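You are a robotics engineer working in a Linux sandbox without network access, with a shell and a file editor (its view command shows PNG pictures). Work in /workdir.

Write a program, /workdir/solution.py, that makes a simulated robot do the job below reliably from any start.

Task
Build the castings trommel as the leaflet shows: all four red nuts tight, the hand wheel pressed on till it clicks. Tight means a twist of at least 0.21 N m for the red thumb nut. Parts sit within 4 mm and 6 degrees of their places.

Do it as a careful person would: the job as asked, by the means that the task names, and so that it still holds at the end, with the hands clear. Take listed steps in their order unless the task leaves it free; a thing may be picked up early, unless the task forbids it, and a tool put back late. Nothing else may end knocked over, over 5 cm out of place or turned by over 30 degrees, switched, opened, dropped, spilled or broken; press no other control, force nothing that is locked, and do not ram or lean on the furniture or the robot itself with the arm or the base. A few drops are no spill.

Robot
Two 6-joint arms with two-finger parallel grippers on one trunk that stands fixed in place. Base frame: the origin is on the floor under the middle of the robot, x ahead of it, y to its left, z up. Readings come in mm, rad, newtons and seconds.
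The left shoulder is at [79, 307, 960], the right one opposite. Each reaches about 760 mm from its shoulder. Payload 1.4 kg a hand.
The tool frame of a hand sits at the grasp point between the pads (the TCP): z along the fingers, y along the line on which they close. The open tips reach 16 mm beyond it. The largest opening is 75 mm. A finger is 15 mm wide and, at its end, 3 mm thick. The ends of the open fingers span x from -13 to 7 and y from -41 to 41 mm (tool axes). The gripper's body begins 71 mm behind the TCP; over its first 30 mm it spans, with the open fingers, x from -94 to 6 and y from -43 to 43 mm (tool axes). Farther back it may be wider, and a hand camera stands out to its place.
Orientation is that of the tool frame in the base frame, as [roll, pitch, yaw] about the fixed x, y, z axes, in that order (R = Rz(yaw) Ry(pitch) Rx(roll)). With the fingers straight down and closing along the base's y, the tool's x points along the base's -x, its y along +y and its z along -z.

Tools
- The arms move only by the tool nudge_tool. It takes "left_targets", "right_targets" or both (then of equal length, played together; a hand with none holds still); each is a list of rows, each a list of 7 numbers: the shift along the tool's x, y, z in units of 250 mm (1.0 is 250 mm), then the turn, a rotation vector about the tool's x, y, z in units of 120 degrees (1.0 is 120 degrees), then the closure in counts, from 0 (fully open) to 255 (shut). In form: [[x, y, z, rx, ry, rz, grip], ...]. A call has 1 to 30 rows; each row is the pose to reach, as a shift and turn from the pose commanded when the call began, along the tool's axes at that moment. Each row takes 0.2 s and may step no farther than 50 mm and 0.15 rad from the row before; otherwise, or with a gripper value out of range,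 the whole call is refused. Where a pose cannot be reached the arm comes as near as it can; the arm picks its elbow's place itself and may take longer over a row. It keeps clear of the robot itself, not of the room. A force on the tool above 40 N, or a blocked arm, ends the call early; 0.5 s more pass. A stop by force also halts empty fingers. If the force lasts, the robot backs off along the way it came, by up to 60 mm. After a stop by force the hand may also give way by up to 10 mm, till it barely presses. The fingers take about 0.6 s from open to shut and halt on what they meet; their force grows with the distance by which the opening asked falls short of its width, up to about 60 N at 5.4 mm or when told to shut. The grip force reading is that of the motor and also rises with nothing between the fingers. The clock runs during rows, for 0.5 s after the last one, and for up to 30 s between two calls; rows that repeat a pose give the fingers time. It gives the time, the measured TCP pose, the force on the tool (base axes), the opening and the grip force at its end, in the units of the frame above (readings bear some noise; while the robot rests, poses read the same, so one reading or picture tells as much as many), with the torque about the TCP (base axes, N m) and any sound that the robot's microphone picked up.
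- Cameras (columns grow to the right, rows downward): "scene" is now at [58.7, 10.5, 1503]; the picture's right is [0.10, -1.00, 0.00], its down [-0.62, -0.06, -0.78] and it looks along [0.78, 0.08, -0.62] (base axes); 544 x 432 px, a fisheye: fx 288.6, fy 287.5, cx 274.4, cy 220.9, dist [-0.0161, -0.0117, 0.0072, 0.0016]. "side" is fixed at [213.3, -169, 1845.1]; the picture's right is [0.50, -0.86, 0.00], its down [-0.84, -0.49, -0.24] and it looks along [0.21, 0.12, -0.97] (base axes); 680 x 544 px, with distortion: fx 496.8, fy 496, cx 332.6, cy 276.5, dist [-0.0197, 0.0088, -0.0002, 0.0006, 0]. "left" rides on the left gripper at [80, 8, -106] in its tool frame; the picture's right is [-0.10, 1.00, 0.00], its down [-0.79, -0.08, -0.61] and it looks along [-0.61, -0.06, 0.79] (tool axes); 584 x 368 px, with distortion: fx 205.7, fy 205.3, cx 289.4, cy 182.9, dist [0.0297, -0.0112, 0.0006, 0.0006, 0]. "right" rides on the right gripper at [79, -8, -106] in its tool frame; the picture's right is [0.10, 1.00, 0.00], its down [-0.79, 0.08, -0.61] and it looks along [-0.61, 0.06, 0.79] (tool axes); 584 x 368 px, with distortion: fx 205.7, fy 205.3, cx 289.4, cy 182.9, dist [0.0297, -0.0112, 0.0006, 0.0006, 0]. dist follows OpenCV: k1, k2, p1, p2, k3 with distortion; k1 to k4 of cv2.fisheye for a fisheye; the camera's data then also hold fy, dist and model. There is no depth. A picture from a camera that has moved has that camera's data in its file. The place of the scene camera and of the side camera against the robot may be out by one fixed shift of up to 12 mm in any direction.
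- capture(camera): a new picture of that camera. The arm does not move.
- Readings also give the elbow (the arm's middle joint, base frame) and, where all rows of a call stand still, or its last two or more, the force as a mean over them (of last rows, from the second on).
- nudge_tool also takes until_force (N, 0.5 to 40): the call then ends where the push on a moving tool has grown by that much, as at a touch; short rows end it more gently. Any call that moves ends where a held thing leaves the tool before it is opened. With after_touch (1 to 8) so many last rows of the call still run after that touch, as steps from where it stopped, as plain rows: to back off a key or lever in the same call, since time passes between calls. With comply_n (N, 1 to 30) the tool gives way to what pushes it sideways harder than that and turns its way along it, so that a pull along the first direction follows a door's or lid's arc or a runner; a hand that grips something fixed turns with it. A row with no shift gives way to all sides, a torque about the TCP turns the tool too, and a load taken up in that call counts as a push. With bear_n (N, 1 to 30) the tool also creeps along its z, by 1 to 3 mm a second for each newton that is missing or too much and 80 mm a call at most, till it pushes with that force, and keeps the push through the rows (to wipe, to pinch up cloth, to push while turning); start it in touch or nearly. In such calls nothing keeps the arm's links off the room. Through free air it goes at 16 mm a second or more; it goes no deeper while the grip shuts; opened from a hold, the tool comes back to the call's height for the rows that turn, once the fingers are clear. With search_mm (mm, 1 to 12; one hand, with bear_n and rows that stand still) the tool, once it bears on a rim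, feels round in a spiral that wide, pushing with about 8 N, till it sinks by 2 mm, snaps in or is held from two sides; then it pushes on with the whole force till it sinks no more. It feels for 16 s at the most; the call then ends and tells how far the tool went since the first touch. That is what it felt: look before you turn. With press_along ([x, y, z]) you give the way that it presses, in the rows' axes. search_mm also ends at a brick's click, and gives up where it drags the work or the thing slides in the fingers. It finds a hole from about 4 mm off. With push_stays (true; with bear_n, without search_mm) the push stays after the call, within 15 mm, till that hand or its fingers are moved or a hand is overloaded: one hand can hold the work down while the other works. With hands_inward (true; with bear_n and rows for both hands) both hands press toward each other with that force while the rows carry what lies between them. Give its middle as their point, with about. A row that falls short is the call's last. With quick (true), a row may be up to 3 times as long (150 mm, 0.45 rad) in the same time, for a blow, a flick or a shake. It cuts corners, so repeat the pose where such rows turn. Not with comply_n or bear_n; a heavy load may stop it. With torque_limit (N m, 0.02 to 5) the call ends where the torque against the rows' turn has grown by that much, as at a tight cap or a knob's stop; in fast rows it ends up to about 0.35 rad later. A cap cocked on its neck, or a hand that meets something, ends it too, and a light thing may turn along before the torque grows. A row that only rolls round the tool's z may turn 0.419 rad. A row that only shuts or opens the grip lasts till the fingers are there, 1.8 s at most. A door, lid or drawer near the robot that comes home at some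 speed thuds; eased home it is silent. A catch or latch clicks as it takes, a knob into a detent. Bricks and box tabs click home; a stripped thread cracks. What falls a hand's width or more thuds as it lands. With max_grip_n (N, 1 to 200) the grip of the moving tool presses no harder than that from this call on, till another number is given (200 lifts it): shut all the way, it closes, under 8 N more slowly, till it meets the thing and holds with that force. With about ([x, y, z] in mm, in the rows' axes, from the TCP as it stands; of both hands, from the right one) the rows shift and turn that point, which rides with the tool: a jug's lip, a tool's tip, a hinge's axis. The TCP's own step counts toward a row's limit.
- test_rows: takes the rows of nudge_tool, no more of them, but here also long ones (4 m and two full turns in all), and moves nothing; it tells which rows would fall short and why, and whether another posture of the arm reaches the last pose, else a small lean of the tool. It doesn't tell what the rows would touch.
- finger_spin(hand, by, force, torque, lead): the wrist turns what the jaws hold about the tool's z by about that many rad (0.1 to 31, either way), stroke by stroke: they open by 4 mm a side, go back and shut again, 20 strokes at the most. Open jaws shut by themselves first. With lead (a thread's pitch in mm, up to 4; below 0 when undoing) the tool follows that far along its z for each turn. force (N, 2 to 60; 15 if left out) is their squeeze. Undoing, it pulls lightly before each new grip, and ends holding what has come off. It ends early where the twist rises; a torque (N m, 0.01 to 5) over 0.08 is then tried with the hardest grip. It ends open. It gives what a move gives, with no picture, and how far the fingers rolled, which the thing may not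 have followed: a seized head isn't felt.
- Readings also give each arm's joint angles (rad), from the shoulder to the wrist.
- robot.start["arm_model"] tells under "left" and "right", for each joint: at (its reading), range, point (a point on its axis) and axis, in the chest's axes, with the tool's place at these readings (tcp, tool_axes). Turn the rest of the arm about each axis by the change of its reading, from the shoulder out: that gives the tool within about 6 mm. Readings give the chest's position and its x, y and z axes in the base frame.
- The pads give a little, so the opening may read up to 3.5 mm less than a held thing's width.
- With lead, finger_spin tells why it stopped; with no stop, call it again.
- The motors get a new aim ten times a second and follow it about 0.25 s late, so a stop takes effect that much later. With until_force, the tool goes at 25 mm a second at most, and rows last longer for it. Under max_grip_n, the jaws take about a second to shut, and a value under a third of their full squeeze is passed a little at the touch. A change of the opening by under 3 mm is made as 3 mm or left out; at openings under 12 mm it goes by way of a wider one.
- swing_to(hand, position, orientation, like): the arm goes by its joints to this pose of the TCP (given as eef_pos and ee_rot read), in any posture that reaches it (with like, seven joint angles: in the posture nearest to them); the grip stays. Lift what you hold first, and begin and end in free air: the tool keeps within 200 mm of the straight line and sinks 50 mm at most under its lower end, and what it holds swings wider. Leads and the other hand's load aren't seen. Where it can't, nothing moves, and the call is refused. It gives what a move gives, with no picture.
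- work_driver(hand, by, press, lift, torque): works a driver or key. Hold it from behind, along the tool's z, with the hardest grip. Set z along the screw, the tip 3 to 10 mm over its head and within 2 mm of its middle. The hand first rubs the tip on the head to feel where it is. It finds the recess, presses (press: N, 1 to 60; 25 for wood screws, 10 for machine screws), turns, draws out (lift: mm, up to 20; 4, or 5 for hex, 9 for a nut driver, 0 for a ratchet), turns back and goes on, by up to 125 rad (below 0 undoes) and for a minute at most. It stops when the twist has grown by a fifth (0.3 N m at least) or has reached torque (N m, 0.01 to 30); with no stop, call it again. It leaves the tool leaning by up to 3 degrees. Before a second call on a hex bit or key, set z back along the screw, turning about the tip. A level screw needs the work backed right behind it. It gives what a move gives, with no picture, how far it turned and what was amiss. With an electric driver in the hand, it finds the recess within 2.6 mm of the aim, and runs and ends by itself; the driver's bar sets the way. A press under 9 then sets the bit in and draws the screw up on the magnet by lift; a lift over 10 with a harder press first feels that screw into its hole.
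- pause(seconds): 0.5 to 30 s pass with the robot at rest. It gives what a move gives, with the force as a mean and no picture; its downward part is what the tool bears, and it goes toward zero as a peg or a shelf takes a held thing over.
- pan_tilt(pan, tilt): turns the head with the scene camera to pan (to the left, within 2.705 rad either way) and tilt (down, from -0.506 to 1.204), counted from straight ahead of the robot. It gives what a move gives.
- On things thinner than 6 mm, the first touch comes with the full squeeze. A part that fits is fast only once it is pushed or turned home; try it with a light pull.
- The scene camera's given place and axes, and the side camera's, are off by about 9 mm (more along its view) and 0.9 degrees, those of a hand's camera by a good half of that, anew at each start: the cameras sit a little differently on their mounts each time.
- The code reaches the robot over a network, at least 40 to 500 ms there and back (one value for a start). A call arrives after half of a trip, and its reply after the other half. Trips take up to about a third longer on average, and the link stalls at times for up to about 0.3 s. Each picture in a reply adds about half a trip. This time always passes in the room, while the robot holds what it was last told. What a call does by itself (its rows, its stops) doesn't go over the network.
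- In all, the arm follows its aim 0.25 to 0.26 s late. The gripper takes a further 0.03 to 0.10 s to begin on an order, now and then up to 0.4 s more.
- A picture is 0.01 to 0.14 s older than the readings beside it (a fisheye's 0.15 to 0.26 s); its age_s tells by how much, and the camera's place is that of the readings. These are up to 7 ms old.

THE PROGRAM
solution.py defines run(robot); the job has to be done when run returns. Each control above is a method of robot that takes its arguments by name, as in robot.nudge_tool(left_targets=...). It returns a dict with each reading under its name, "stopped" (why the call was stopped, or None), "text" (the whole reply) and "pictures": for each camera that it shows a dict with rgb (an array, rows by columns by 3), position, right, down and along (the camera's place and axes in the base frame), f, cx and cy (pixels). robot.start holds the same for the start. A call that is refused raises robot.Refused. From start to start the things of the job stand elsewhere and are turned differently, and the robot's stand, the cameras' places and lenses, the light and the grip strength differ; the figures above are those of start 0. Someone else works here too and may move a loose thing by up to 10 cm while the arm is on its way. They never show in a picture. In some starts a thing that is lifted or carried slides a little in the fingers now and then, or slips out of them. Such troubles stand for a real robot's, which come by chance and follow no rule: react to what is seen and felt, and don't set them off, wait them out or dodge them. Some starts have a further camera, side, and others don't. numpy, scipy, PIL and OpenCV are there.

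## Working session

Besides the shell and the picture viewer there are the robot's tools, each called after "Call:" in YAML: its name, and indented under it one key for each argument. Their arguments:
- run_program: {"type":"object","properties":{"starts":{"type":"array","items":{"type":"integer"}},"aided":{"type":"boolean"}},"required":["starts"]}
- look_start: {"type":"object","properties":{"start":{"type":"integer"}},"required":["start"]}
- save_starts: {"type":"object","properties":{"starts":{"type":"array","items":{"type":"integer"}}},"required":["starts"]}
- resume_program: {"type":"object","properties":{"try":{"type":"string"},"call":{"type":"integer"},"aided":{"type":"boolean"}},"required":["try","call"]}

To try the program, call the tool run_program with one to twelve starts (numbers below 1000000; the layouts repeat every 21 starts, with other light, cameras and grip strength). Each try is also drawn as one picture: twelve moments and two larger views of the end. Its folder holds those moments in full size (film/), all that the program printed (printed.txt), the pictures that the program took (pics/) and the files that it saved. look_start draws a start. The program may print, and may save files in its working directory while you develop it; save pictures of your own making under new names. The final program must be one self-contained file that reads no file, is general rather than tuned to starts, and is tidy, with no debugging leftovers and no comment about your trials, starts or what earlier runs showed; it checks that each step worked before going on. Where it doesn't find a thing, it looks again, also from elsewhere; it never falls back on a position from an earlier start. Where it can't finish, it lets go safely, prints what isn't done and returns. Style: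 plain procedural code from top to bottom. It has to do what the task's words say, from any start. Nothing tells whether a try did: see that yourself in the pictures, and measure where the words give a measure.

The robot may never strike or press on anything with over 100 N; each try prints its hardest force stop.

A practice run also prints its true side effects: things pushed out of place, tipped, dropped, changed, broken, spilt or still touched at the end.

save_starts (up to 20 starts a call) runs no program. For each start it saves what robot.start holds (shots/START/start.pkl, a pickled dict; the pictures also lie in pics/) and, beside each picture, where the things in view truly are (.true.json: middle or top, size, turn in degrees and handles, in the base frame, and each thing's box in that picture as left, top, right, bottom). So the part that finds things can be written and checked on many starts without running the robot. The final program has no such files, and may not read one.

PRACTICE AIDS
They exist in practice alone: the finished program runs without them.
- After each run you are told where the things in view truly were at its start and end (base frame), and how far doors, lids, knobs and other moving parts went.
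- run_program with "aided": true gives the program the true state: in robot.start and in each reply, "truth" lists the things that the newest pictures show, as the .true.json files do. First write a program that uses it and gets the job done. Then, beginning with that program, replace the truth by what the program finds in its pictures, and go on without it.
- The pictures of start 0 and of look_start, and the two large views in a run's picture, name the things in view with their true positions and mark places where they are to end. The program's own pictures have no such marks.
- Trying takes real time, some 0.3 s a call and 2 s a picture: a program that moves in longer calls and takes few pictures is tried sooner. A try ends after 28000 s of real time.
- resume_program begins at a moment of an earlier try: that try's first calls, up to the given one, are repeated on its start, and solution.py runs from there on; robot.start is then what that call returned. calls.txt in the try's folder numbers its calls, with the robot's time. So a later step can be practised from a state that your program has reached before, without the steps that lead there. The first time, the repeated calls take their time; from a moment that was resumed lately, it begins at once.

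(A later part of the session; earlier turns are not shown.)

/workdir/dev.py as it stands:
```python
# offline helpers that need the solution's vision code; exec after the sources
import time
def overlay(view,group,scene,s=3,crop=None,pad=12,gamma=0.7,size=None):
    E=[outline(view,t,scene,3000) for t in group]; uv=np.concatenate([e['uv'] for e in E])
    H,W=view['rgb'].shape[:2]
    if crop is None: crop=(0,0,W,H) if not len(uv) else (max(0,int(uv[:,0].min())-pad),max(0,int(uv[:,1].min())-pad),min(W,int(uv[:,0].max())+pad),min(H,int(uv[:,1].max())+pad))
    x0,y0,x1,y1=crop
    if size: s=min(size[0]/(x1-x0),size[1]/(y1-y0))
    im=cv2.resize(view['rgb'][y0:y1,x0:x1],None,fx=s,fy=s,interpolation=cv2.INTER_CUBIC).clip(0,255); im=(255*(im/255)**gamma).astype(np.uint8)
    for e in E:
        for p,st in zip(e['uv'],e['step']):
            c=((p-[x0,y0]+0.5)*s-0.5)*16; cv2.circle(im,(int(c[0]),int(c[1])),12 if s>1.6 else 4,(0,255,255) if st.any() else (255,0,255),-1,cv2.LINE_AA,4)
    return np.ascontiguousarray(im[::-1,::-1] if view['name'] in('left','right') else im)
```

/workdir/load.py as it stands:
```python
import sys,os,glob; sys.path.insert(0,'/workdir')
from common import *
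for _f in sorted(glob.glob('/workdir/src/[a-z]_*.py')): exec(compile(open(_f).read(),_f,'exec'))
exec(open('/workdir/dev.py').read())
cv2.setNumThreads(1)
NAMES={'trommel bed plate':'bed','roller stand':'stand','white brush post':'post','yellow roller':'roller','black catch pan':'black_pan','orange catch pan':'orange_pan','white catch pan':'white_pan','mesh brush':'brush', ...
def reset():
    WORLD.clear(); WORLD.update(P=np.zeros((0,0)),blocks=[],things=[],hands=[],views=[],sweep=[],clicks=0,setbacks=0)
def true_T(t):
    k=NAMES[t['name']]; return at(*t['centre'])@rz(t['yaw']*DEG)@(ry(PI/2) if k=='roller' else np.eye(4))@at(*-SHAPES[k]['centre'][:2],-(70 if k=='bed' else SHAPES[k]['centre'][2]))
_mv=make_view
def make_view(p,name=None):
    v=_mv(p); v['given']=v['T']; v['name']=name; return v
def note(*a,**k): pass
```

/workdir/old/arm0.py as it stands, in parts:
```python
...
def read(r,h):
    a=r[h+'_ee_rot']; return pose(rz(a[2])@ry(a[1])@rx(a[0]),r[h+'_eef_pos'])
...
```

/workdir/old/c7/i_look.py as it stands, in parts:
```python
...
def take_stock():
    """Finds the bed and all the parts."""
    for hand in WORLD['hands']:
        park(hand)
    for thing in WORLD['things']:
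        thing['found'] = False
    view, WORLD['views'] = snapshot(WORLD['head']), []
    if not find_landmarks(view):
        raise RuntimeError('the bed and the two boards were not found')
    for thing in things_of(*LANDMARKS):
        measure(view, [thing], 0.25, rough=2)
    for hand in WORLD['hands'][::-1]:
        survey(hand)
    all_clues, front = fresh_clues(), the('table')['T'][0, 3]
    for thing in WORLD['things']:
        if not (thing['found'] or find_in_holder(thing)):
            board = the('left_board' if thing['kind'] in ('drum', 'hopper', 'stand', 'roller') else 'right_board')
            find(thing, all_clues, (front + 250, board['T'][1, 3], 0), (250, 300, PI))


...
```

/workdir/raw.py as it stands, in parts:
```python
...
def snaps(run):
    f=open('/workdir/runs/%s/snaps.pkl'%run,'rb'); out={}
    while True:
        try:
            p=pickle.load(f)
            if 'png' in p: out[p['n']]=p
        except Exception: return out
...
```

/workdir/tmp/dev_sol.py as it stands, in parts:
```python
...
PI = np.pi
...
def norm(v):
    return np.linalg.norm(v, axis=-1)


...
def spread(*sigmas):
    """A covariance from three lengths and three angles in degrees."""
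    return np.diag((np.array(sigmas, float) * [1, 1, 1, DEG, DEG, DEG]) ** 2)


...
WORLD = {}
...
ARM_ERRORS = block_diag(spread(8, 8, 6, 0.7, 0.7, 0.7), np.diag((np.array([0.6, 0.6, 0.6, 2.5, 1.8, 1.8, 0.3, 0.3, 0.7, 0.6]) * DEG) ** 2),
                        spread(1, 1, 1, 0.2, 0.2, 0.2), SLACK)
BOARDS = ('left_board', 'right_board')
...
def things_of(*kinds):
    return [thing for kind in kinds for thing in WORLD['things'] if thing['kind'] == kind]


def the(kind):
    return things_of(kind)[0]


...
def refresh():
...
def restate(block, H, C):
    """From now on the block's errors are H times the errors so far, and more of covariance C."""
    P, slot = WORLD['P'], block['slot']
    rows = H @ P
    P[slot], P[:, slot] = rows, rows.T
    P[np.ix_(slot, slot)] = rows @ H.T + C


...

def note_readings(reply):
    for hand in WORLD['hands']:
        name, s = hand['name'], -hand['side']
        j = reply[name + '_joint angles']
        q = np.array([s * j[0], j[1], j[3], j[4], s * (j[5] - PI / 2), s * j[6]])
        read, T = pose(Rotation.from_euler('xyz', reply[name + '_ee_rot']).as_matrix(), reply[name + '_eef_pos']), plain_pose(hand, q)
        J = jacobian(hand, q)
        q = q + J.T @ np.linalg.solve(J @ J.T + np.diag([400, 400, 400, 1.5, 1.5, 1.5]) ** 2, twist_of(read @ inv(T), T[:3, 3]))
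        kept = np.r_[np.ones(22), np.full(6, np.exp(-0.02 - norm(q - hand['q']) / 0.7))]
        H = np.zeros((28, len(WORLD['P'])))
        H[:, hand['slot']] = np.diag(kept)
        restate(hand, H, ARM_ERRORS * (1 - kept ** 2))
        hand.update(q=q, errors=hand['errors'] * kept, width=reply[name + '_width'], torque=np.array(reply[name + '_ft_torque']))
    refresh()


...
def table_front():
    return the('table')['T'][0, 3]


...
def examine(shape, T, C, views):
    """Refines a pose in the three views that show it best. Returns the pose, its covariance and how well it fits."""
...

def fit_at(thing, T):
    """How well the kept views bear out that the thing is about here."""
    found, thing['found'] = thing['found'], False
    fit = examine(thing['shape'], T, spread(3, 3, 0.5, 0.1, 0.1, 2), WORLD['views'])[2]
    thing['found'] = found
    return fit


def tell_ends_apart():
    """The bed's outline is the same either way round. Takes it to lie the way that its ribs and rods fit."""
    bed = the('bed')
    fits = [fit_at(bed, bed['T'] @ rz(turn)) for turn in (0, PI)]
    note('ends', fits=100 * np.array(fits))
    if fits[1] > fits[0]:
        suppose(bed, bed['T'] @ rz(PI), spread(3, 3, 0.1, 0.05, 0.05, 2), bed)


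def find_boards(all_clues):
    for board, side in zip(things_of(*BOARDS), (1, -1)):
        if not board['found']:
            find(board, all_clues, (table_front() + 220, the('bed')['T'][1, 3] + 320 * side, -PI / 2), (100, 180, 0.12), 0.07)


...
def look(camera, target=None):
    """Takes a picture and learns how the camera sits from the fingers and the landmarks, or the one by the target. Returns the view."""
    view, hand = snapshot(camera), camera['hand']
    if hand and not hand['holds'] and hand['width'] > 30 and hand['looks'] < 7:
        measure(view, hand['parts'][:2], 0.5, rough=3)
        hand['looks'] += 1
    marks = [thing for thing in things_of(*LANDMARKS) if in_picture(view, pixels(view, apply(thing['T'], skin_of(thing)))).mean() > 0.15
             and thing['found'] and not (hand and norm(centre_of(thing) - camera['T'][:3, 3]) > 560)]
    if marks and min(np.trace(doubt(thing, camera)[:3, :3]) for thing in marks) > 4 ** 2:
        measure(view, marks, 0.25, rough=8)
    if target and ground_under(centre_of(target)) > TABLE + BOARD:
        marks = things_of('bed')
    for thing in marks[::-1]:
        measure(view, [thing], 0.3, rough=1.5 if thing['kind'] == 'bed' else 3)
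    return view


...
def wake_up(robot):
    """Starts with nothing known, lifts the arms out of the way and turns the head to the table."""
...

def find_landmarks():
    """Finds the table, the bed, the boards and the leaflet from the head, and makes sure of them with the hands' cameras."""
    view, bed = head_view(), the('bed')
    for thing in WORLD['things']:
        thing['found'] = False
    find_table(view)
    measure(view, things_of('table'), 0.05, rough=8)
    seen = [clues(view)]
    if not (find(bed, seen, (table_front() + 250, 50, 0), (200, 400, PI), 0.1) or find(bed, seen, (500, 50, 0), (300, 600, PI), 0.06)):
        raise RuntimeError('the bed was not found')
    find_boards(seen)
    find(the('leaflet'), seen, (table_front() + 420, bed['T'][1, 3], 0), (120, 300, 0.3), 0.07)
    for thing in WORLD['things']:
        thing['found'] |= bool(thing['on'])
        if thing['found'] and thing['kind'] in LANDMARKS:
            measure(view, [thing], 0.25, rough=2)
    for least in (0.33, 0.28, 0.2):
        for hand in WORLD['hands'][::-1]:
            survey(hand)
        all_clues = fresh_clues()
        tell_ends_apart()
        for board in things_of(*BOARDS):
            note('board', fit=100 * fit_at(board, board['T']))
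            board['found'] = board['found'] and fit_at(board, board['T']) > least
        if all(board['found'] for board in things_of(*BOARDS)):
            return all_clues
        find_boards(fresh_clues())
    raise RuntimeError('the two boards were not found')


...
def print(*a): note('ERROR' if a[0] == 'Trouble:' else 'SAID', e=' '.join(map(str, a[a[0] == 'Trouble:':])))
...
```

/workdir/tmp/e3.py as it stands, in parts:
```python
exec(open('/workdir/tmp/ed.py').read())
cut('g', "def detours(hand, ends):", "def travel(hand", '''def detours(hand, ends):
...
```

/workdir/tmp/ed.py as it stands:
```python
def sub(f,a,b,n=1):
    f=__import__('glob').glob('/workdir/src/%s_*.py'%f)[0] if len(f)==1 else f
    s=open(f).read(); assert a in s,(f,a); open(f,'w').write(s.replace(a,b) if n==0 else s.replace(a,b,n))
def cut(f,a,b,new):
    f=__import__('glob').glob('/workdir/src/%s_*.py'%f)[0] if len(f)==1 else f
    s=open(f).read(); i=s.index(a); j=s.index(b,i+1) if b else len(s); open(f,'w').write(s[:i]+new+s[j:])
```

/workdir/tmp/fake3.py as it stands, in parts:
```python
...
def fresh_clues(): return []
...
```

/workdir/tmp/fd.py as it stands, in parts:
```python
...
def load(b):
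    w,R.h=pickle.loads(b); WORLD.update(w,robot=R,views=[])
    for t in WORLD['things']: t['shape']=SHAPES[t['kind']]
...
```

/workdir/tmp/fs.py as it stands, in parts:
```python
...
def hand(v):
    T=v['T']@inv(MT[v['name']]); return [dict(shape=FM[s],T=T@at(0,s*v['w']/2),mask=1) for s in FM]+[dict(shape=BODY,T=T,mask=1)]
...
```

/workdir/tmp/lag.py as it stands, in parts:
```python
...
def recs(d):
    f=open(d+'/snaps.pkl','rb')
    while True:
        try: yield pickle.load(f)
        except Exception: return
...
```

```bash
cd /workdir && cat src/g_move.py
```

```text
# ---------------------------------------------------------------- keeping clear

FINGER_BALLS = np.array([(x, r, z, r) for z, x0, r, n in ((14.5, -8, 1.5, 3), (9, -12, 1.8, 4), (3, -16, 2.2, 4), (-4, -21, 2.6, 4),
                                                         (-12, -28, 3.3, 5), (-21, -37, 4.7, 5), (-32, -50, 7, 5), (-44, -70, 10, 5))
                         for x in np.linspace(x0 + r, 7.5 - r, n)] + [(x, 12, -60, 14) for x in np.linspace(-86, -4, 5)])
HAND_BALLS = np.array([(x, y, -80, 19) for x in np.linspace(-84, -9, 4) for y in (-28, 0, 28)]
                      + [(-44, 0, -120, 35), (-44, 0, -165, 35), (15, 0, -117, 14), (38, 0, -117, 14), (60, 0, -117, 15), (87, 0, -116, 23)])
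LINK_BALLS = [(4, (-65, 0, 0), 40), (3, (-45, 0, 35), 40), (3, (0, 0, 0), 48), (2, (-60, 0, 180), 38), (2, (-60, 0, 110), 38),
              (2, (-20, 0, 20), 65), (1, (0, 0, 170), 42), (1, (0, 0, 90), 42), (1, (0, 0, 0), 62)]
RADII = np.r_[FINGER_BALLS[:, 3], FINGER_BALLS[:, 3], HAND_BALLS[:, 3], [r for _, _, r in LINK_BALLS]]
ROOM = dict(T=np.eye(4), shape=make_shape([('grey', box(-120, 180, -435, 435, 796, 868)), ('grey', box(-90, 45, -80, 80, 0, 1500)),
                                           ('grey', rod(76, 860, 965, at(60, 300))), ('grey', rod(76, 860, 965, at(60, -300))),
                                           ('grey', box(0, 1200, 800, 900, 0, 1500)), ('grey', box(0, 1200, -900, -720, 0, 1500))], 500))


def gaps(points, radii, things, far=40.0):
    """For each ball its distance from the nearest of the things, up to far."""
    flat, radii = points.reshape(-1, 3).astype(np.float32), np.broadcast_to(radii, points.shape[:-1]).ravel()
    gap, low, high = np.full(len(flat), far), flat.min(0, initial=1e4), flat.max(0, initial=-1e4)
    for thing in things:
        shape, centre, r = thing['shape'], centre_of(thing), radii + thing.get('berth', 0)
        if norm(np.clip(centre, low, high) - centre) < shape['radius'] + far + 65:
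            local = apply(inv(thing['T']).astype(np.float32), flat)
            x, y, z = (np.abs(local - np.float32(shape['centre'])) - np.float32(shape['half'])).T
            near = np.flatnonzero(np.maximum(np.maximum(x, y), z) - r < gap)
            for k in np.array_split(near, len(near) // 4000 + 1)[:len(near)]:
                d = np.maximum.reduceat(local[k] @ np.float32(shape['planes'][:, :3].T) - np.float32(shape['walls']), shape['first'], 1)
                gap[k] = np.minimum(gap[k], np.maximum(d[:, 0::2], -d[:, 1::2]).min(1) - r[k])
    return gap.reshape(points.shape[:-1])


def balls_of(hand, q, opening):
    """The centres of balls that fill the fingers, the hand and the arm, for each row of joint angles."""
    base, tool = frame_errors(hand)
    frames = links(hand, q + joint_errors(q) @ hand['errors'][6:16])
    T, finger = base @ frames[-1] @ tool, FINGER_BALLS[:, :3] + np.multiply.outer(opening, Y)[..., None, :] / 2
    arm = np.stack([apply(base @ frames[k], p) for k, p, _ in LINK_BALLS], 1)
    return np.concatenate([apply(T, finger), apply(T, finger * [1, -1, 1]), apply(T, HAND_BALLS[:, :3]), arm], 1)


def obstacles(*but):
    return [thing for thing in known() if not thing['hand'] and not any(thing is other for other in but)] + [ROOM]


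def is_tall(thing):
    return thing['kind'] in ('drum', 'hopper') and not thing['on'] and thing['T'][2, 2] > 0.9


def skin_of(thing):
    points = thing['shape']['points']
    return points[::len(points) // 150 + 1]


def clearance(hand, q, opening, things, carried=None, alone=False):
    """For each row of joint angles, how far the arm and what it carries stay from things, itself and the other arm."""
    balls = balls_of(hand, q, opening)
    gap, big = gaps(balls[:, :-3], RADII[:-3], things).min(1), np.r_[1, 41, np.flatnonzero(RADII > 9)]
    pairs = [(big[:-9], balls[:, -3:], RADII[-3:])]
    if not alone:
        other = other_hand(hand)
        pairs.append((big, balls_of(other, other['q'][None], other['width'])[:, big], RADII[big]))
    for mine, theirs, radii in pairs:
        gap = np.minimum(gap, (norm(balls[:, mine, None] - theirs[:, None]) - RADII[mine, None] - radii).min((1, 2)))
    if carried:
        skin = apply(true_pose(hand, q) @ carried['local'], skin_of(carried))
        gap = np.minimum(gap, gaps(skin, 0.0, things).min(1))
        gap = np.minimum(gap, (norm(skin[:, ::5, None] - balls[:, None, -6:]) - RADII[-6:]).min((1, 2)))
    return gap


def other_hand(hand):
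    return WORLD['hands'][hand is WORLD['hands'][0]]


def joint_room(q):
    """How far the joints are from their limits, and the elbow from being straight."""
    return np.minimum(np.minimum(q - LOWEST, HIGHEST - q).min(-1), 0.5 * (q[..., 2] - ELBOW_BEND - 0.25))


# ---------------------------------------------------------------- moving

SHUT = 0.0
PARKED = np.array([0.35, -0.3, 1.5, 1.2, 0, 0])
BACKLASH = np.array([5, 9, 9, 8, 5, 5]) / 1000
STIFFNESS = np.array([80, 80, 80, 10, 10, 10]) * 1000.0
DRUM_WEIGHT = 1.5


def call(name, **arguments):
    reply = getattr(WORLD['robot'], name)(**arguments)
    if 't' in reply:
        note_readings(reply)
    WORLD['clicks'] += any(line.startswith('heard') and ('click' in line or 'snap' in line) for line in reply['text'].split('\n'))
    return reply


def play(moves, **options):
    """Plays (hand, poses, openings) together, one row for each pose. Tells whether all the rows ran."""
    count = max(len(poses) for _, poses, _ in moves)
    for first in range(0, count, 30):
        targets = {}
        for hand, poses, openings in moves:
            k = np.arange(first, min(first + 30, count)).clip(0, len(poses) - 1)
            steps, openings = inv(hand['aim']) @ np.asarray(poses)[k], np.broadcast_to(openings, len(poses))[k]
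            turns = Rotation.from_matrix(steps[:, :3, :3]).as_rotvec() / (120 * DEG)
            targets[hand['name'] + '_targets'] = np.c_[steps[:, :3, 3] / 250, turns, np.clip(255 - 3.4 * openings, 0, 255)].tolist()
            hand.update(aim=poses[k[-1]], opening=openings[-1])
        reply = call('nudge_tool', **targets, **options)
        if reply['stopped'] or 'out of reach' in reply['text']:
            for hand, _, _ in moves:
                hand['aim'] = plain_pose(hand, hand['q'])
            return False
    return True


def rows_to(start, poses, stride=45.0, turn=0.14):
    """The poses, with more put between them where they lie over a stride or a turn apart."""
    rows = []
    for A, B in zip([start] + list(poses), poses):
        d = twist_of(B @ inv(A), A[:3, 3])
        count = int(max(norm(d[:3]) / stride, norm(d[3:]) / turn)) + 1
        rows += [between(A, B, (k + 1) / count) for k in range(count)]
    return rows


def aimed(hand, q):
    """The joint angles to command for these: within their limits, and bearing the drum's weight if the hand holds it."""
    thing = hand['holds']
    if thing and thing['kind'] == 'drum':
        heights = apply(plain_pose(hand, q[..., None, :] + np.eye(7, 6) / 1000) @ thing['local'], thing['shape']['centre'])[..., 2]
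        q = q + DRUM_WEIGHT * 1000 * (heights[..., :6] - heights[..., 6:]) / STIFFNESS
    return np.clip(q, LOWEST + [0, 0, 0.3, 0, 0, 0], HIGHEST)


def follow(hand, q, opening=None, stride=45.0):
    rows = rows_to(hand['aim'], plain_pose(hand, aimed(hand, q)), stride)
    done, thing = play([(hand, rows, hand['opening'] if opening is None else opening)]), hand['holds']
    if thing and not done:
        set_fingers(hand, SHUT)
    if thing and hand['width'] < min(0.5 * hand['grip'], 4):
        suppose(thing, thing['T'], spread(20, 20, 20, 20, 20, 20), GROUND)
        thing['found'], hand['holds'] = False, None
        raise RuntimeError('the ' + thing['kind'] + ' slipped out of the fingers')
    return done


def together(hands, goals, stride=0.03):
    """Takes the aims of the arms evenly to these joint angles."""
    ends = np.array([(plain_joints(hand, hand['aim']), aimed(hand, q)) for hand, q in zip(hands, goals)])
    count = int(np.abs(np.diff(ends, axis=1)).max() / stride) + 2
    return play([(hand, rows_to(hand['aim'], plain_pose(hand, np.linspace(*pair, count + 1)[1:])), hand['opening'])
                 for hand, pair in zip(hands, ends)])


def ease(hands):
    """Lets the arms stop pressing."""
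    for _ in range(3):
        if max(np.abs((plain_joints(hand, hand['aim']) - aimed(hand, hand['q'])) / BACKLASH).max() for hand in hands) > 3:
            together(hands, [hand['q'] for hand in hands], 0.05)


def set_fingers(hand, opening, **options):
    play([(hand, [hand['aim']] * 2, opening)], **options)


def spaced(hand, corners, stride, eased=False):
    """Joint angles along a broken line, about a stride apart for the hand."""
    dense = np.concatenate([np.linspace(a, b, 12) for a, b in zip(corners, corners[1:])])
    poses = plain_pose(hand, dense)
    turns = norm(np.diff(poses[:, :3, :3], axis=0).reshape(-1, 9)) / 2 ** 0.5
    way = np.r_[0, np.cumsum(np.maximum(norm(np.diff(poses[:, :3, 3], axis=0)), 320 * turns) + 1e-6)]
    steps = np.ones(int(way[-1] / stride) + 1)
    marks = np.cumsum(np.r_[0.35, 0.7, steps[2:], 0.65, 0.3, 0.1] if eased else np.r_[0, steps])
    return np.stack([np.interp(marks / marks[-1] * way[-1], way, column) for column in dense.T], 1)


def detours(hand, ends):
    """Pairs of joint angles by which to go between these ends: none, then lifted ever higher and drawn in, then by chance."""
    lift, draw, tools = np.array([0, -1, 0, 1, 0, 0]) / 430, np.array([0, -0.5, 1, -0.5, 0, 0]), true_pose(hand, ends)
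    rises = np.maximum(np.subtract.outer((0, 860, 920, 980, 1050, 1130), tools[:, 2, 3]), 25)[..., None]
    lifted = np.stack([joints_for(hand, shifted(tools, rises * Z)), ends + rises * lift, ends + rises * lift + 0.5 * draw], 1)
    rises, draws = np.moveaxis(RANDOM.uniform((0, -0.3), (340, 1), (50, 2, 1, 2)), -1, 0)
    chance = ends + rises * lift + draws * draw + RANDOM.normal(size=(50, 2, 6)) * 0.15
    pairs = np.r_[[ends], lifted.reshape(-1, 2, 6), chance[plain_pose(hand, chance)[..., 2, 3].max(1).argsort()]]
    if hand['holds']:
        pairs = np.r_[pairs, joints_for(hand, shifted(tools, RANDOM.uniform((-40, -40, 30), (90, 40, 170), (80, 2, 3))))]
    return np.clip(pairs, LOWEST + [0.02, 0.02, 0.5, 0.02, 0.02, 0.02], HIGHEST - 0.02)


def exposure(hand, corners):
    """A cost for the height of a way and, with a thing in the hand, for its length and for passing near the table's edge."""
    thing, heights = hand['holds'], plain_pose(hand, corners)[:, 2, 3]
    cost = (heights.max() - max(*heights[::3], 1050)).clip(0) / 30
    if thing:
        x, _, z = (apply(true_pose(hand, spaced(hand, corners, 42)) @ thing['local'], thing['shape']['centre']) - (table_front(), 0, TABLE)).T
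        cost += (0.03 + z / 2000 + 2 / (1 + np.exp(x / (8 + 0.15 * np.abs(z))))).sum()
    return cost


def route(hand, goal, opening):
    """Rows of joint angles along a clear way to the goal, closer together where the way is narrow or the load heavy."""
    things, best = [dict(thing, berth=10 * is_tall(thing)) for thing in obstacles()[:-1]] + [ROOM], (np.inf, None, None)
    ways = [np.r_[[hand['q']], pair, [goal]] for pair in detours(hand, np.array([hand['q'], goal]))]
    for cost, corners in sorted(((exposure(hand, corners), corners) for corners in ways), key=lambda option: option[0]):
        if cost > best[0] - 0.3:
            break
        q = spaced(hand, corners, 16)
        gap, count = clearance(hand, q, opening, things, hand['holds']), np.arange(len(q))
        due = np.minimum(np.minimum(gap[0] + 3 * count, gap[-1] + 3 * count[::-1]) - 1, 24)
        lacking = max((due - gap).max() - 1, 0)
        if gap.min() > min(gap[0], gap[-1], 8) - 2:
            best = min(best, (cost + lacking, lacking, corners), key=lambda option: option[0])
    _, lacking, corners = best
    if corners is None:
        raise RuntimeError('no clear way for the ' + hand['name'] + ' arm')
    note('route', short=-lacking, top=true_pose(hand, corners)[:, 2, 3].max()) if hand['holds'] or lacking else 0
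    return spaced(hand, corners, 22 if lacking or hand['holds'] is the('drum') else 42, eased=True)


def travel(hand, goal, opening=None):
    """Takes the arm to these joint angles along a clear way."""
    opening = hand['opening'] if opening is None else opening
    for _ in range(3):
        if follow(hand, np.r_[route(hand, goal, max(opening, hand['width'] * bool(hand['holds']))), [goal]], opening):
            return
    raise RuntimeError('the ' + hand['name'] + ' arm was stopped on its way')


def parking(hand):
    return PARKED * [hand['side'], 1, 1, 1, 1, 1]


def is_parked(hand):
    return np.abs(hand['q'] - parking(hand)).max() < 0.1


def park(hand):
    if not is_parked(hand):
        travel(hand, parking(hand))


def shifted(T, by):
    return at(*np.moveaxis(by, -1, 0)) @ T


def approach(hand, T, back, short=0.0, stride=9.0, force=None):
    """Brings the tool in a straight line, against back and as long as that, to T, each joint coming from one side so that its lag is known.
    Where it is to stop short of T, in free air, it learns from that how far the tool hangs off its aim."""
    count = int(norm(back) / stride) + 2
    left = np.r_[1, 1, np.linspace(1, 0, count + 1)[:-1], 0.5 / count, 0.15 / count, 0]
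    line = joints_for(hand, shifted(T, np.outer(left + short / norm(back), back)))
    lag = BACKLASH * np.sign(joints_for(hand, T) - joints_for(hand, shifted(T, 4 * unit(back))) + 1e-9)
    q = line + np.outer(np.r_[-1.5, -1.5, 0.5, np.ones(len(line) - 3)], lag)
    if force is not None:
        q = np.r_[q, q[-1] + np.outer([0.3, 0.7, 1], force @ jacobian(hand, q[-1])[:3] / STIFFNESS)]
    done = follow(hand, q, stride=20)
    if done and short:
        miss = plain_pose(hand, hand['q']) @ inv(plain_pose(hand, line[-1]))
        note('hang', by=(miss @ hand['aim'] - hand['aim'])[:3, 3], turn=norm(logr(miss)) / DEG)
        hand['aim'] = miss @ hand['aim'] if norm(logr(miss)) > 2 * DEG else pose(hand['aim'], (miss @ hand['aim'])[:3, 3])
    return done


def leading(hand, poses, force=np.zeros(3)):
    """Joint angles to command, so that the tool goes through the poses against the joints' friction and presses with the force."""
    q = joints_for(hand, np.array(poses))
    lag = np.clip(8 * np.diff(q, axis=0, prepend=[hand['q']]), -BACKLASH, BACKLASH)
    return q + lag + np.array([force @ jacobian(hand, row)[:3] for row in q]) / STIFFNESS


def glide(hand, T, stride=10.0, force=np.zeros(3)):
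    """Moves the tool in a straight line from where it is to T."""
    return follow(hand, leading(hand, rows_to(hand['T'], [between(hand['T'], T, 0.06), T], stride), force))
```

```bash
cd /workdir && cat > tmp/bs.py <<'E'
import glob,re,numpy as np
np.set_printoptions(precision=0,suppress=True,linewidth=200)
R={}
for d in sorted(glob.glob('runs/01[4-8]_*')+glob.glob('runs/020_*')):
    for l in open(d+'/log.txt'):
        if ' found r=' in l:
            m=np.array(l.split('marks=[')[1].split(']')[0].split(),float).reshape(4,3)
            s=int(d.split('start')[1]); R.setdefault(s%21,[]).append(np.r_[s,m[0,0],m[1,0]-m[0,0],m[1,2],m[2,0]-m[0,0],m[3,0]-m[0,0],m[2,1]-m[1,1],m[3,1]-m[1,1],m[2,1]-m[3,1],m[2,2],m[3,2]]); break
for k in sorted(R):
    a=np.array(R[k]); print(k,len(a),a[:,1:].min(0),a[:,1:].max(0))
E
python3 tmp/bs.py
```

```text
0 3 [ 298.  229.  -90.  198.  206.  320. -318.  636.  -92.  -93.] [ 302.  232.  -90.  201.  208.  322. -317.  641.  -92.  -92.]
1 3 [ 299.  225.  -90.  189.  185.  360. -319.  675.  -94.  -88.] [ 318.  226.  -89.  194.  193.  363. -315.  682.  -92.  -87.]
2 3 [ 289.  225.  -91.  208.  199.  313. -315.  626.  -91.  -91.] [ 317.  229.  -90.  214.  209.  316. -313.  630.  -90.  -90.]
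3 4 [ 217.  217.  -91.  215.  207.  318. -319.  634.  -89.  -91.] [ 294.  267.  -89.  268.  258.  320. -316.  639.  -88.  -90.]
4 3 [ 277.  223.  -90.  199.  206.  312. -317.  625.  -90.  -90.] [ 315.  231.  -89.  209.  212.  316. -312.  633.  -89.  -89.]
5 2 [ 249.  229.  -91.  219.  204.  346. -316.  662.  -92.  -91.] [ 254.  230.  -90.  222.  205.  348. -316.  664.  -91.  -90.]
6 3 [ 289.  224.  -90.  184.  187.  310. -340.  646.  -90.  -87.] [ 312.  233.  -90.  194.  199.  315. -336.  655.  -90.  -86.]
7 4 [ 284.  198.    8.  192.  194.  306. -319.  624.  -89.  -92.] [ 314.  200.    8.  195.  199.  310. -318.  629.  -88.  -92.]
8 3 [ 310.  196.   10.  207.  204.  278. -354.  631.  -90.  -90.] [ 330.  198.   10.  210.  206.  280. -353.  634.  -90.  -89.]
9 2 [ 257.  215.   10.  200.  187.  289. -299.  584.  -90.  -91.] [ 264.  217.   11.  208.  192.  293. -295.  592.  -89.  -90.]
10 3 [ 298.  201. -170.  201.  203.  277. -290.  566.  -91.  -90.] [ 322.  202. -170.  205.  205.  278. -289.  567.  -90.  -90.]
11 3 [ 206.  252.  -90.  206.  206.  317. -315.  630.  -90.  -90.] [ 219.  254.  -88.  214.  210.  318. -314.  633.  -89.  -89.]
12 3 [ 195.  237.  -92.  207.  160.  314. -322.  612.  -90.  -90.] [ 212.  240.  -91.  212.  212.  316. -298.  637.  -90.  -90.]
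13 4 [ 254.  194.  -10.  196.  202.  318. -301.  618.  -89.  -94.] [ 284.  200.   -8.  208.  211.  320. -300.  621.  -87.  -92.]
14 3 [ 291.  226.  -91.  205.  206.  334. -327.  655.  -86.  -92.] [ 294.  228.  -90.  207.  210.  336. -320.  662.  -85.  -91.]
15 6 [ 280.  201. -170.  190.  204.  364. -274.  637.  -88.  -91.] [ 332.  204. -169.  199.  214.  368. -272.  642.  -86.  -89.]
16 4 [ 241.  197. -169.  202.  206.  360. -282.  640.  -91.  -90.] [ 268.  201. -167.  210.  214.  362. -280.  643.  -90.  -89.]
17 3 [ 195.  198.  167.  205.  201.  284. -336.  619.  -92.  -88.] [ 224.  199.  168.  210.  205.  286. -334.  621.  -91.  -88.]
18 5 [ 300.  210.  153.  203.  208.  306. -316.  617.  -91.  -91.] [ 331.  217.  155.  219.  218.  307. -311.  623.  -89.  -89.]
19 4 [ 189.  181.  176.  197.  199.  271. -330.  601.  -90.  -87.] [ 215.  185.  177.  202.  202.  272. -329.  602.  -90.  -87.]
20 4 [ 306.  278.  -89.  204.  205.  330. -316.  642.  -93.  -91.] [ 314.  280.  -88.  210.  209.  333. -312.  649.  -92.  -90.]
```

```bash
cd /workdir && cat tmp/ed.py && cat > tmp/e1.py <<'E'
exec(open('/workdir/tmp/ed.py').read())
sub('i','''        measure(view, marks, 0.25, rough=8)
    if target''','''        for group, least in ((marks, 0.38), (marks[:1], 0.42), (marks, 0.25)):
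            if measure(view, group, least, rough=8)['good']:
                marks = group
                break
    if target''')
sub('f','''def fit_at(thing, T):
    """How well the kept views bear out that the thing is about here."""
    found, thing['found'] = thing['found'], False
    fit = examine(thing['shape'], T, spread(3, 3, 0.5, 0.1, 0.1, 2), WORLD['views'])[2]''','''def fit_at(thing, T, views=None):
    """How well these views, or all that are kept, bear out that the thing is about here."""
    found, thing['found'] = thing['found'], False
    fit = examine(thing['shape'], T, spread(3, 3, 0.5, 0.1, 0.1, 2), views or WORLD['views'])[2]''')
sub('f',"(table_front() + 220, the('bed')['T'][1, 3] + 320 * side, -PI / 2), (100, 180, 0.12)","(table_front() + 240, the('bed')['T'][1, 3] + 320 * side, -PI / 2), (65, 180, 0.12)")
sub('i','''def find_landmarks():''','''def check_arm(hand):
    """Tells whether the hand's views agree with the bed. If not, they are dropped, with what they taught about the arm and the boards."""
    bed, own = the('bed'), [view for view in WORLD['views'] if view['camera'] is hand['camera']]
    agree = fit_at(bed, bed['T'], own) > 0.27
    note('arm', fit=100 * fit_at(bed, bed['T'], own))
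    if not agree:
        WORLD['views'] = [view for view in WORLD['views'] if view['camera'] is not hand['camera']]
        restate(hand, np.zeros((28, len(WORLD['P']))), ARM_ERRORS)
        hand.update(errors=np.zeros(28), looks=0)
        refresh()
        for board in things_of(*BOARDS):
            board['found'] = False
    return agree


def find_landmarks():''')
sub('i','''        tell_ends_apart()
        for board in''','''        tell_ends_apart()
        if not all([check_arm(hand) for hand in WORLD['hands']]):
            continue
        for board in''')
sub('i',"for least in (0.33, 0.28, 0.2):","for least in (0.33, 0.31, 0.28, 0.2):")
E
python3 tmp/e1.py
cat > tmp/rl.py <<'E'
# replays the pictures of the first survey to find_landmarks
exec(open('/workdir/load.py').read())
import time
np.set_printoptions(precision=1,suppress=True,linewidth=200)
class End(BaseException): pass
OUT=[]
def note(tag,**k):
    if tag in('arm','board','ends'): OUT.append(tag[0]+str(np.round(list(k.values())[0]).astype(int)))
def travel(*a): pass
def follow(*a,**k): return True
_measure=measure
def measure(view,group,*a,**k):
    f=_measure(view,group,*a,**k)
    if V and 'kind' in group[0]: OUT.append('%s%s:%.2f(%.0f)'%(group[0]['kind'][:3],'+'*(len(group)>1),f['score'],norm(f['d'][:3])))
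    return f
V='-v' in sys.argv
for run in [a for a in sys.argv[1:] if a[0]!='-']:
    run=os.path.basename(run); recs=[]; f=open('/workdir/runs/%s/snaps.pkl'%run,'rb')
    stop=min(int(x.split('cp_')[1][:-4]) for x in glob.glob('/workdir/runs/%s/cp_*'%run))
    while True:
        r=pickle.load(f); recs.append(r)
        if r['n']>=stop: break
    class Robot:
        def __init__(s): s.start=s.last=recs[0]['r']; s.k=0
        def pan_tilt(s,**k): return s.last
        def pause(s,**k): return s.last
        def capture(s,camera):
            while s.k<len(recs):
                r=recs[s.k]; s.k+=1
                if 'png' not in r: s.last=r['r']
                elif r['name']==camera:
                    if V: OUT.append('\n  %d %s'%(r['n'],camera))
                    return dict(s.last,text='',stopped=None,pictures={camera:dict(r['pic'],rgb=cv2.imdecode(r['png'],1))})
            raise End()
    RANDOM=np.random.default_rng(0); WORLD.clear(); OUT.clear(); t=time.time()
    try: wake_up(Robot()); find_landmarks(); res='ok'
    except End: res='MORE'
    print(run,res,' '.join(OUT),np.array([t['T'][:2,3]-the('bed')['T'][:2,3] for t in things_of(*BOARDS)]).ravel(),'%.0fs'%(time.time()-t),flush=True)
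E
export OMP_NUM_THREADS=1 OPENBLAS_NUM_THREADS=1; python3 tmp/rl.py -v 020_start1167 020_start1156 016_start1107 015_start1086
```

```text
def sub(f,a,b,n=1):
    f=__import__('glob').glob('/workdir/src/%s_*.py'%f)[0] if len(f)==1 else f
    s=open(f).read(); assert a in s,(f,a); open(f,'w').write(s.replace(a,b) if n==0 else s.replace(a,b,n))
def cut(f,a,b,new):
    f=__import__('glob').glob('/workdir/src/%s_*.py'%f)[0] if len(f)==1 else f
    s=open(f).read(); i=s.index(a); j=s.index(b,i+1) if b else len(s); open(f,'w').write(s[:i]+new+s[j:])
020_start1167 ok 
  5 scene 
  6 scene tab:0.48(25) bed:0.48(5) lef:0.41(5) rig:0.31(4) 
  8 right bed:0.54(24) bed:0.54(1) 
  10 right bed+:0.30(7) bed:0.52(7) bed:0.49(3) 
  12 right rig:0.13(16) rig:0.13(16) rig:0.13(16) rig:0.12(16) 
  14 right bed+:0.31(10) bed:0.52(8) bed:0.49(5) 
  17 left bed+:0.50(16) lef:0.56(6) bed:0.59(3) 
  19 left bed+:0.55(8) lef:0.56(4) bed:0.58(2) 
  21 left lef:0.53(4) lef:0.53(2) 
  23 left lef:0.62(2) bed:0.55(2) e[55 43] a55 a49 b50 b15 
  26 right rig:0.59(6) bed:0.54(2) 
  28 right rig:0.54(2) bed:0.50(2) 
  30 right 
  32 right rig:0.46(3) bed:0.49(2) 
  35 left rig:0.53(4) lef:0.57(1) bed:0.59(1) 
  37 left lef:0.57(1) bed:0.57(1) 
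  39 left lef:0.53(1) 
  41 left lef:0.61(2) bed:0.54(1) e[55 43] a55 a50 b51 b37 [ -27.7  315.   -29.4 -320.3] 15s
020_start1156 MORE 
  5 scene 
  6 scene tab:0.47(21) bed:0.48(6) lef:0.43(2) rig:0.28(2) 
  8 right bed+:0.24(23) bed:0.52(13) bed:0.52(1) 
  10 right bed+:0.29(15) bed:0.57(13) bed:0.53(6) 
  12 right rig:0.46(20) rig:0.47(12) 
  14 right rig:0.43(10) 
  17 left bed+:0.45(5) lef:0.44(5) bed:0.58(5) 
  19 left bed+:0.47(6) lef:0.52(8) bed:0.61(2) 
  21 left lef:0.52(6) lef:0.54(4) 
  23 left lef:0.58(5) bed:0.60(2) e[55 44] a56 a45 b53 b22 [ -36.9  360.5  -35.3 -319. ] 10s
016_start1107 ok 
  5 scene 
  6 scene tab:0.44(64) bed:0.50(35) lef:0.38(18) rig:0.41(12) 
  8 right bed+:0.33(47) bed:0.52(50) bed:0.55(5) 
  10 right bed+:0.39(10) rig:0.50(2) bed:0.61(6) 
  12 right rig:0.34(6) rig:0.34(6) rig:0.34(6) rig:0.32(3) 
  14 right rig:0.53(3) bed:0.53(4) 
  17 left bed+:0.43(41) lef:0.55(19) bed:0.63(4) 
  19 left bed+:0.40(16) lef:0.45(7) bed:0.56(5) 
  21 left lef:0.61(7) lef:0.53(5) 
  23 left lef:0.57(6) e[58 47] a56 a54 b43 b44 [ -11.   368.9    5.7 -276.3] 8s
015_start1086 ok 
  5 scene 
  6 scene tab:0.46(20) bed:0.48(13) rig:0.28(5) 
  8 right bed+:0.32(61) bed:0.56(20) bed:0.56(1) 
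  10 right bed+:0.43(5) rig:0.37(7) bed:0.61(3) 
  12 right rig:0.17(19) rig:0.17(19) rig:0.17(19) rig:0.13(12) 
  14 right bed+:0.36(7) bed:0.56(9) bed:0.56(5) 
  17 left bed:0.54(19) bed:0.54(2) 
  19 left bed:0.50(15) bed:0.53(8) 
  21 left 
  23 left e[58 48] a48 a58 b4 b22 
  26 right rig:0.54(4) bed:0.56(1) 
  28 right rig:0.53(4) bed:0.61(1) 
  30 right rig:0.38(7) rig:0.38(7) rig:0.38(7) rig:0.35(4) 
  32 right rig:0.54(3) bed:0.57(2) 
  35 left lef:0.54(2) bed:0.54(2) 
  37 left lef:0.40(3) bed:0.50(2) 
  39 left lef:0.55(6) lef:0.49(4) 
  41 left lef:0.43(4) e[58 48] a48 a58 b43 b52 [  -7.7  366.1    5.5 -273.1] 12s
```

```bash
cd /workdir && cat > tmp/e2.py <<'E'
exec(open('/workdir/tmp/ed.py').read())
cut('i','def check_arm(hand):','def find_landmarks():','''def sees_bed(hand):
    """Tells whether the hand's views show the bed where it is taken to be."""
    bed = the('bed')
    note('arm', fit=100 * fit_at(bed, bed['T'], [view for view in WORLD['views'] if view['camera'] is hand['camera']]))
    return fit_at(bed, bed['T'], [view for view in WORLD['views'] if view['camera'] is hand['camera']]) > 0.27


''')
cut('i',"        if not all([check_arm","    raise RuntimeError('the two boards",'''        sure = all(sees_bed(hand) for hand in WORLD['hands'])
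        for board in things_of(*BOARDS):
            note('board', fit=100 * fit_at(board, board['T']))
            board['found'] = sure and board['found'] and fit_at(board, board['T']) > least
        if all(board['found'] for board in things_of(*BOARDS)):
            return all_clues
        if sure:
            find_boards(fresh_clues())
        for hand in WORLD['hands']:
            forget_errors(hand)
''')
sub('i',"raise RuntimeError('the two boards were not found')","raise RuntimeError('the bed and the two boards were not found')")
sub('e','''def note_readings(reply):''','''def forget_errors(hand):
    restate(hand, np.zeros((28, len(WORLD['P']))), ARM_ERRORS)
    hand.update(errors=np.zeros(28), looks=0)
    refresh()


def note_readings(reply):''')
E
python3 tmp/e2.py; export OMP_NUM_THREADS=1 OPENBLAS_NUM_THREADS=1; (python3 tmp/rl.py runs/01[456]_* > tmp/rl_a.txt 2>&1 &) ; python3 tmp/rl.py runs/01[78]_* runs/020_* > tmp/rl_b.txt 2>&1; sleep 20; cat tmp/rl_a.txt tmp/rl_b.txt
```

```text
014_start1050 ok e[55 49] a59 a53 b46 b49 [ -30.7  319.6  -23.7 -316.7] 6s
014_start1053 ok e[57 48] a58 a55 b59 b43 [  -2.   317.8   -7.5 -316.5] 6s
014_start1054 ok e[53 43] a53 a52 b48 b41 [ -21.3  312.6  -18.4 -312.6] 6s
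014_start1056 MORE e[56 48] a59 a55 b45 b33 [ -39.3  314.7  -34.2 -338.2] 9s
014_start1057 ok e[56 48] a56 a59 b46 b45 [  -6.8  306.2   -1.  -317.6] 6s
014_start1060 ok e[59 49] a60 a58 b50 b46 [  -0.2  277.3    4.  -289.6] 7s
014_start1061 MORE e[54 45] a56 a52 b30 b51 [ -44.4  316.1  -42.7 -315. ] 7s
014_start1063 ok e[52 45] a49 a56 b44 b48 [   5.9  320.    12.5 -300.7] 7s
014_start1065 ok e[55 44] a47 a55 b41 b47 [  -8.9  364.4    7.8 -272.6] 7s
014_start1068 ok e[52 42] a52 a44 b49 b41 [   1.6  306.7   -7.6 -314.9] 6s
014_start1069 ok e[50 41] a52 a50 b59 b51 [  16.2  271.3   19.1 -329.7] 5s
014_start1070 ok e[52 44] a52 a53 b53 b52 [ -72.4  332.6  -71.7 -316.7] 6s
015_start1072 ok e[56 46] a58 a53 b55 b25 e[56 46] a57 a58 b55 b44 [ -29.4  364.   -41.1 -319.1] 13s
015_start1073 ok e[57 47] a56 a57 b55 b48 [ -13.6  314.6  -26.8 -313.7] 6s
015_start1076 ok e[54 43] a55 a56 b44 b47 [  -9.8  347.9  -23.6 -316.3] 6s
015_start1077 ok e[59 48] a61 a55 b52 b48 [ -38.9  311.8  -33.7 -337.2] 7s
015_start1079 ok e[58 51] a58 a52 b51 b43 [  11.5  278.1    7.4 -352.6] 6s
015_start1080 MORE e[51 46] a50 a57 b41 b5 [ -14.3  288.6  -25.5 -296.1] 8s
015_start1083 ok e[57 45] a55 a57 b54 b44 [ -31.1  313.7  -26.6 -321.2] 6s
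015_start1085 ok e[57 47] a57 a55 b49 b46 [ -22.7  335.   -17.9 -319.7] 6s
015_start1086 ok e[58 48] a48 a58 b4 b22 e[58 48] a49 a58 b43 b52 [  -7.6  366.3    6.  -273.1] 12s
015_start1087 ok e[57 46] a51 a57 b43 b49 [   5.3  361.4   10.  -281.6] 6s
015_start1088 ok e[54 47] a56 a55 b49 b51 [   9.8  284.3    4.5 -334.5] 6s
015_start1089 ok e[51 42] a52 a44 b52 b45 [  -4.7  306.3   -2.7 -318.7] 6s
016_start1092 ok e[56 48] a61 a54 b49 b52 [ -30.1  322.3  -24.1 -317.9] 6s
016_start1095 ok e[58 47] a58 a55 b59 b43 [   0.3  320.3  -11.8 -318.8] 6s
016_start1096 ok e[60 48] a59 a57 b55 b48 [ -24.6  315.7  -17.6 -317.9] 6s
016_start1099 ok e[54 47] a52 a59 b47 b52 [  -6.6  308.7    0.1 -318.4] 5s
016_start1100 ok e[49 56] a59 a47 b51 b41 [  11.   279.8    5.8 -353.9] 6s
016_start1102 ok e[52 45] a52 a58 b48 b50 [   1.5  277.3    3.2 -289.4] 5s
016_start1103 ok e[58 49] a56 a55 b46 b45 [ -42.1  317.3  -47.1 -314.7] 6s
016_start1105 ok e[54 48] a51 a55 b47 b46 [   6.9  317.9   10.4 -300.2] 6s
016_start1107 ok e[58 47] a56 a54 b43 b44 [ -11.   368.9    5.7 -276.3] 6s
016_start1110 ok e[55 45] a55 a45 b53 b46 [  -4.2  306.1   -0.4 -310.9] 5s
016_start1111 ok e[51 45] a53 a58 b61 b49 [  17.7  272.1   17.2 -329.8] 5s
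016_start1112 ok e[54 47] a53 a56 b53 b55 [ -71.   331.7  -73.2 -312.8] 6s
017_start1114 ok e[55 44] a57 a52 b57 b41 [ -37.8  362.8  -32.8 -319.3] 6s
017_start1115 ok e[58 46] a57 a53 b52 b46 [ -21.   313.5  -19.5 -312.9] 6s
017_start1116 ok e[54 45] a54 a51 b46 b42 [  -2.   322.4  -10.9 -318.7] 7s
017_start1118 ok e[53 42] a54 a56 b44 b48 [  -8.   346.2  -26.2 -316.1] 6s
017_start1119 ok e[57 47] a58 a54 b51 b48 [ -38.7  310.4  -34.3 -335.6] 6s
017_start1122 ok e[52 45] a49 a57 b44 b50 [ -10.3  292.9  -28.7 -298.5] 7s
017_start1125 ok e[58 47] a56 a57 b52 b47 [ -25.5  315.8  -32.4 -321. ] 6s
017_start1127 ok e[57 47] a54 a50 b45 b38 [ -23.   335.5  -20.8 -334.1] 6s
017_start1128 ok e[58 47] a51 a56 b45 b51 [  -2.5  366.7    3.3 -272.8] 6s
017_start1129 ok e[58 48] a53 a60 b41 b46 [   3.4  359.8   11.  -281.3] 6s
017_start1130 ok e[55 46] a59 a50 b49 b45 [  11.9  286.     2.8 -333.5] 7s
017_start1149 ok e[59 47] a51 a58 b47 b49 [ -11.7  365.3    8.4 -272.6] 6s
018_start1134 ok e[55 47] a58 a54 b43 b51 [ -30.7  322.   -23.4 -318.3] 6s
018_start1136 ok e[57 48] a57 a55 b56 b45 [ -13.9  315.3  -26.6 -314.5] 6s
018_start1138 ok e[58 47] a57 a55 b53 b46 [ -22.1  314.2  -19.5 -314.7] 6s
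018_start1141 ok e[57 49] a59 a57 b53 b53 [  -6.3  310.    -0.8 -318.7] 6s
018_start1142 ok e[57 51] a59 a50 b52 b40 [  11.6  279.4    8.7 -353.4] 6s
018_start1144 ok e[58 50] a59 a59 b50 b47 [   3.9  277.3    1.  -288.9] 6s
018_start1145 ok e[52 48] a51 a57 b46 b48 [ -40.2  316.6  -47.2 -313.7] 6s
018_start1147 ok e[58 52] a55 a57 b51 b46 [   7.3  319.5   11.8 -299.3] 6s
018_start1150 ok e[57 48] a55 a59 b44 b49 [   1.7  360.    13.8 -281.9] 5s
018_start1152 ok e[53 44] a56 a43 b52 b38 [ -10.   307.     4.8 -318.9] 6s
018_start1153 ok e[49 45] a51 a51 b59 b52 [  15.6  271.5   20.1 -329.5] 5s
018_start1154 ok e[55 44] a54 a48 b55 b50 [ -69.3  332.8  -73.8 -312.7] 6s
020_start1156 MORE e[55 44] a56 a45 b53 b22 [ -36.9  360.5  -35.3 -319. ] 7s
020_start1158 ok e[53 45] a52 a52 b53 b43 [  -5.8  317.9   -3.7 -317.4] 5s
020_start1162 ok e[56 48] a56 a56 b48 b50 [  -3.9  309.5   -4.1 -318. ] 6s
020_start1167 ok e[55 43] a55 a49 b50 b15 e[55 43] a55 a49 b51 b36 [ -27.9  315.1  -29.5 -320.3] 11s
020_start1168 ok e[53 47] a51 a56 b48 b46 [  12.9  320.1    5.7 -301.1] 6s
020_start1169 ok e[58 46] a58 a55 b50 b46 [ -20.5  332.4  -19.  -319.4] 6s
020_start1170 ok e[55 45] a58 a51 b51 b48 [  -9.3  366.5    8.3 -272.6] 5s
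020_start1171 ok e[55 48] a57 a54 b44 b48 [  10.2  360.     6.2 -279.8] 5s
020_start1172 ok e[56 47] a57 a53 b55 b49 [   7.4  285.6    6.8 -335.5] 5s
020_start1173 ok e[55 44] a55 a44 b53 b41 [  -1.5  306.8   -3.2 -311.5] 6s
020_start1174 ok e[50 44] a50 a51 b57 b50 [  16.3  272.5   17.8 -329.7] 6s
020_start1175 ok e[53 43] a53 a51 b55 b48 [ -74.3  330.3  -69.1 -312.2] 5s
```

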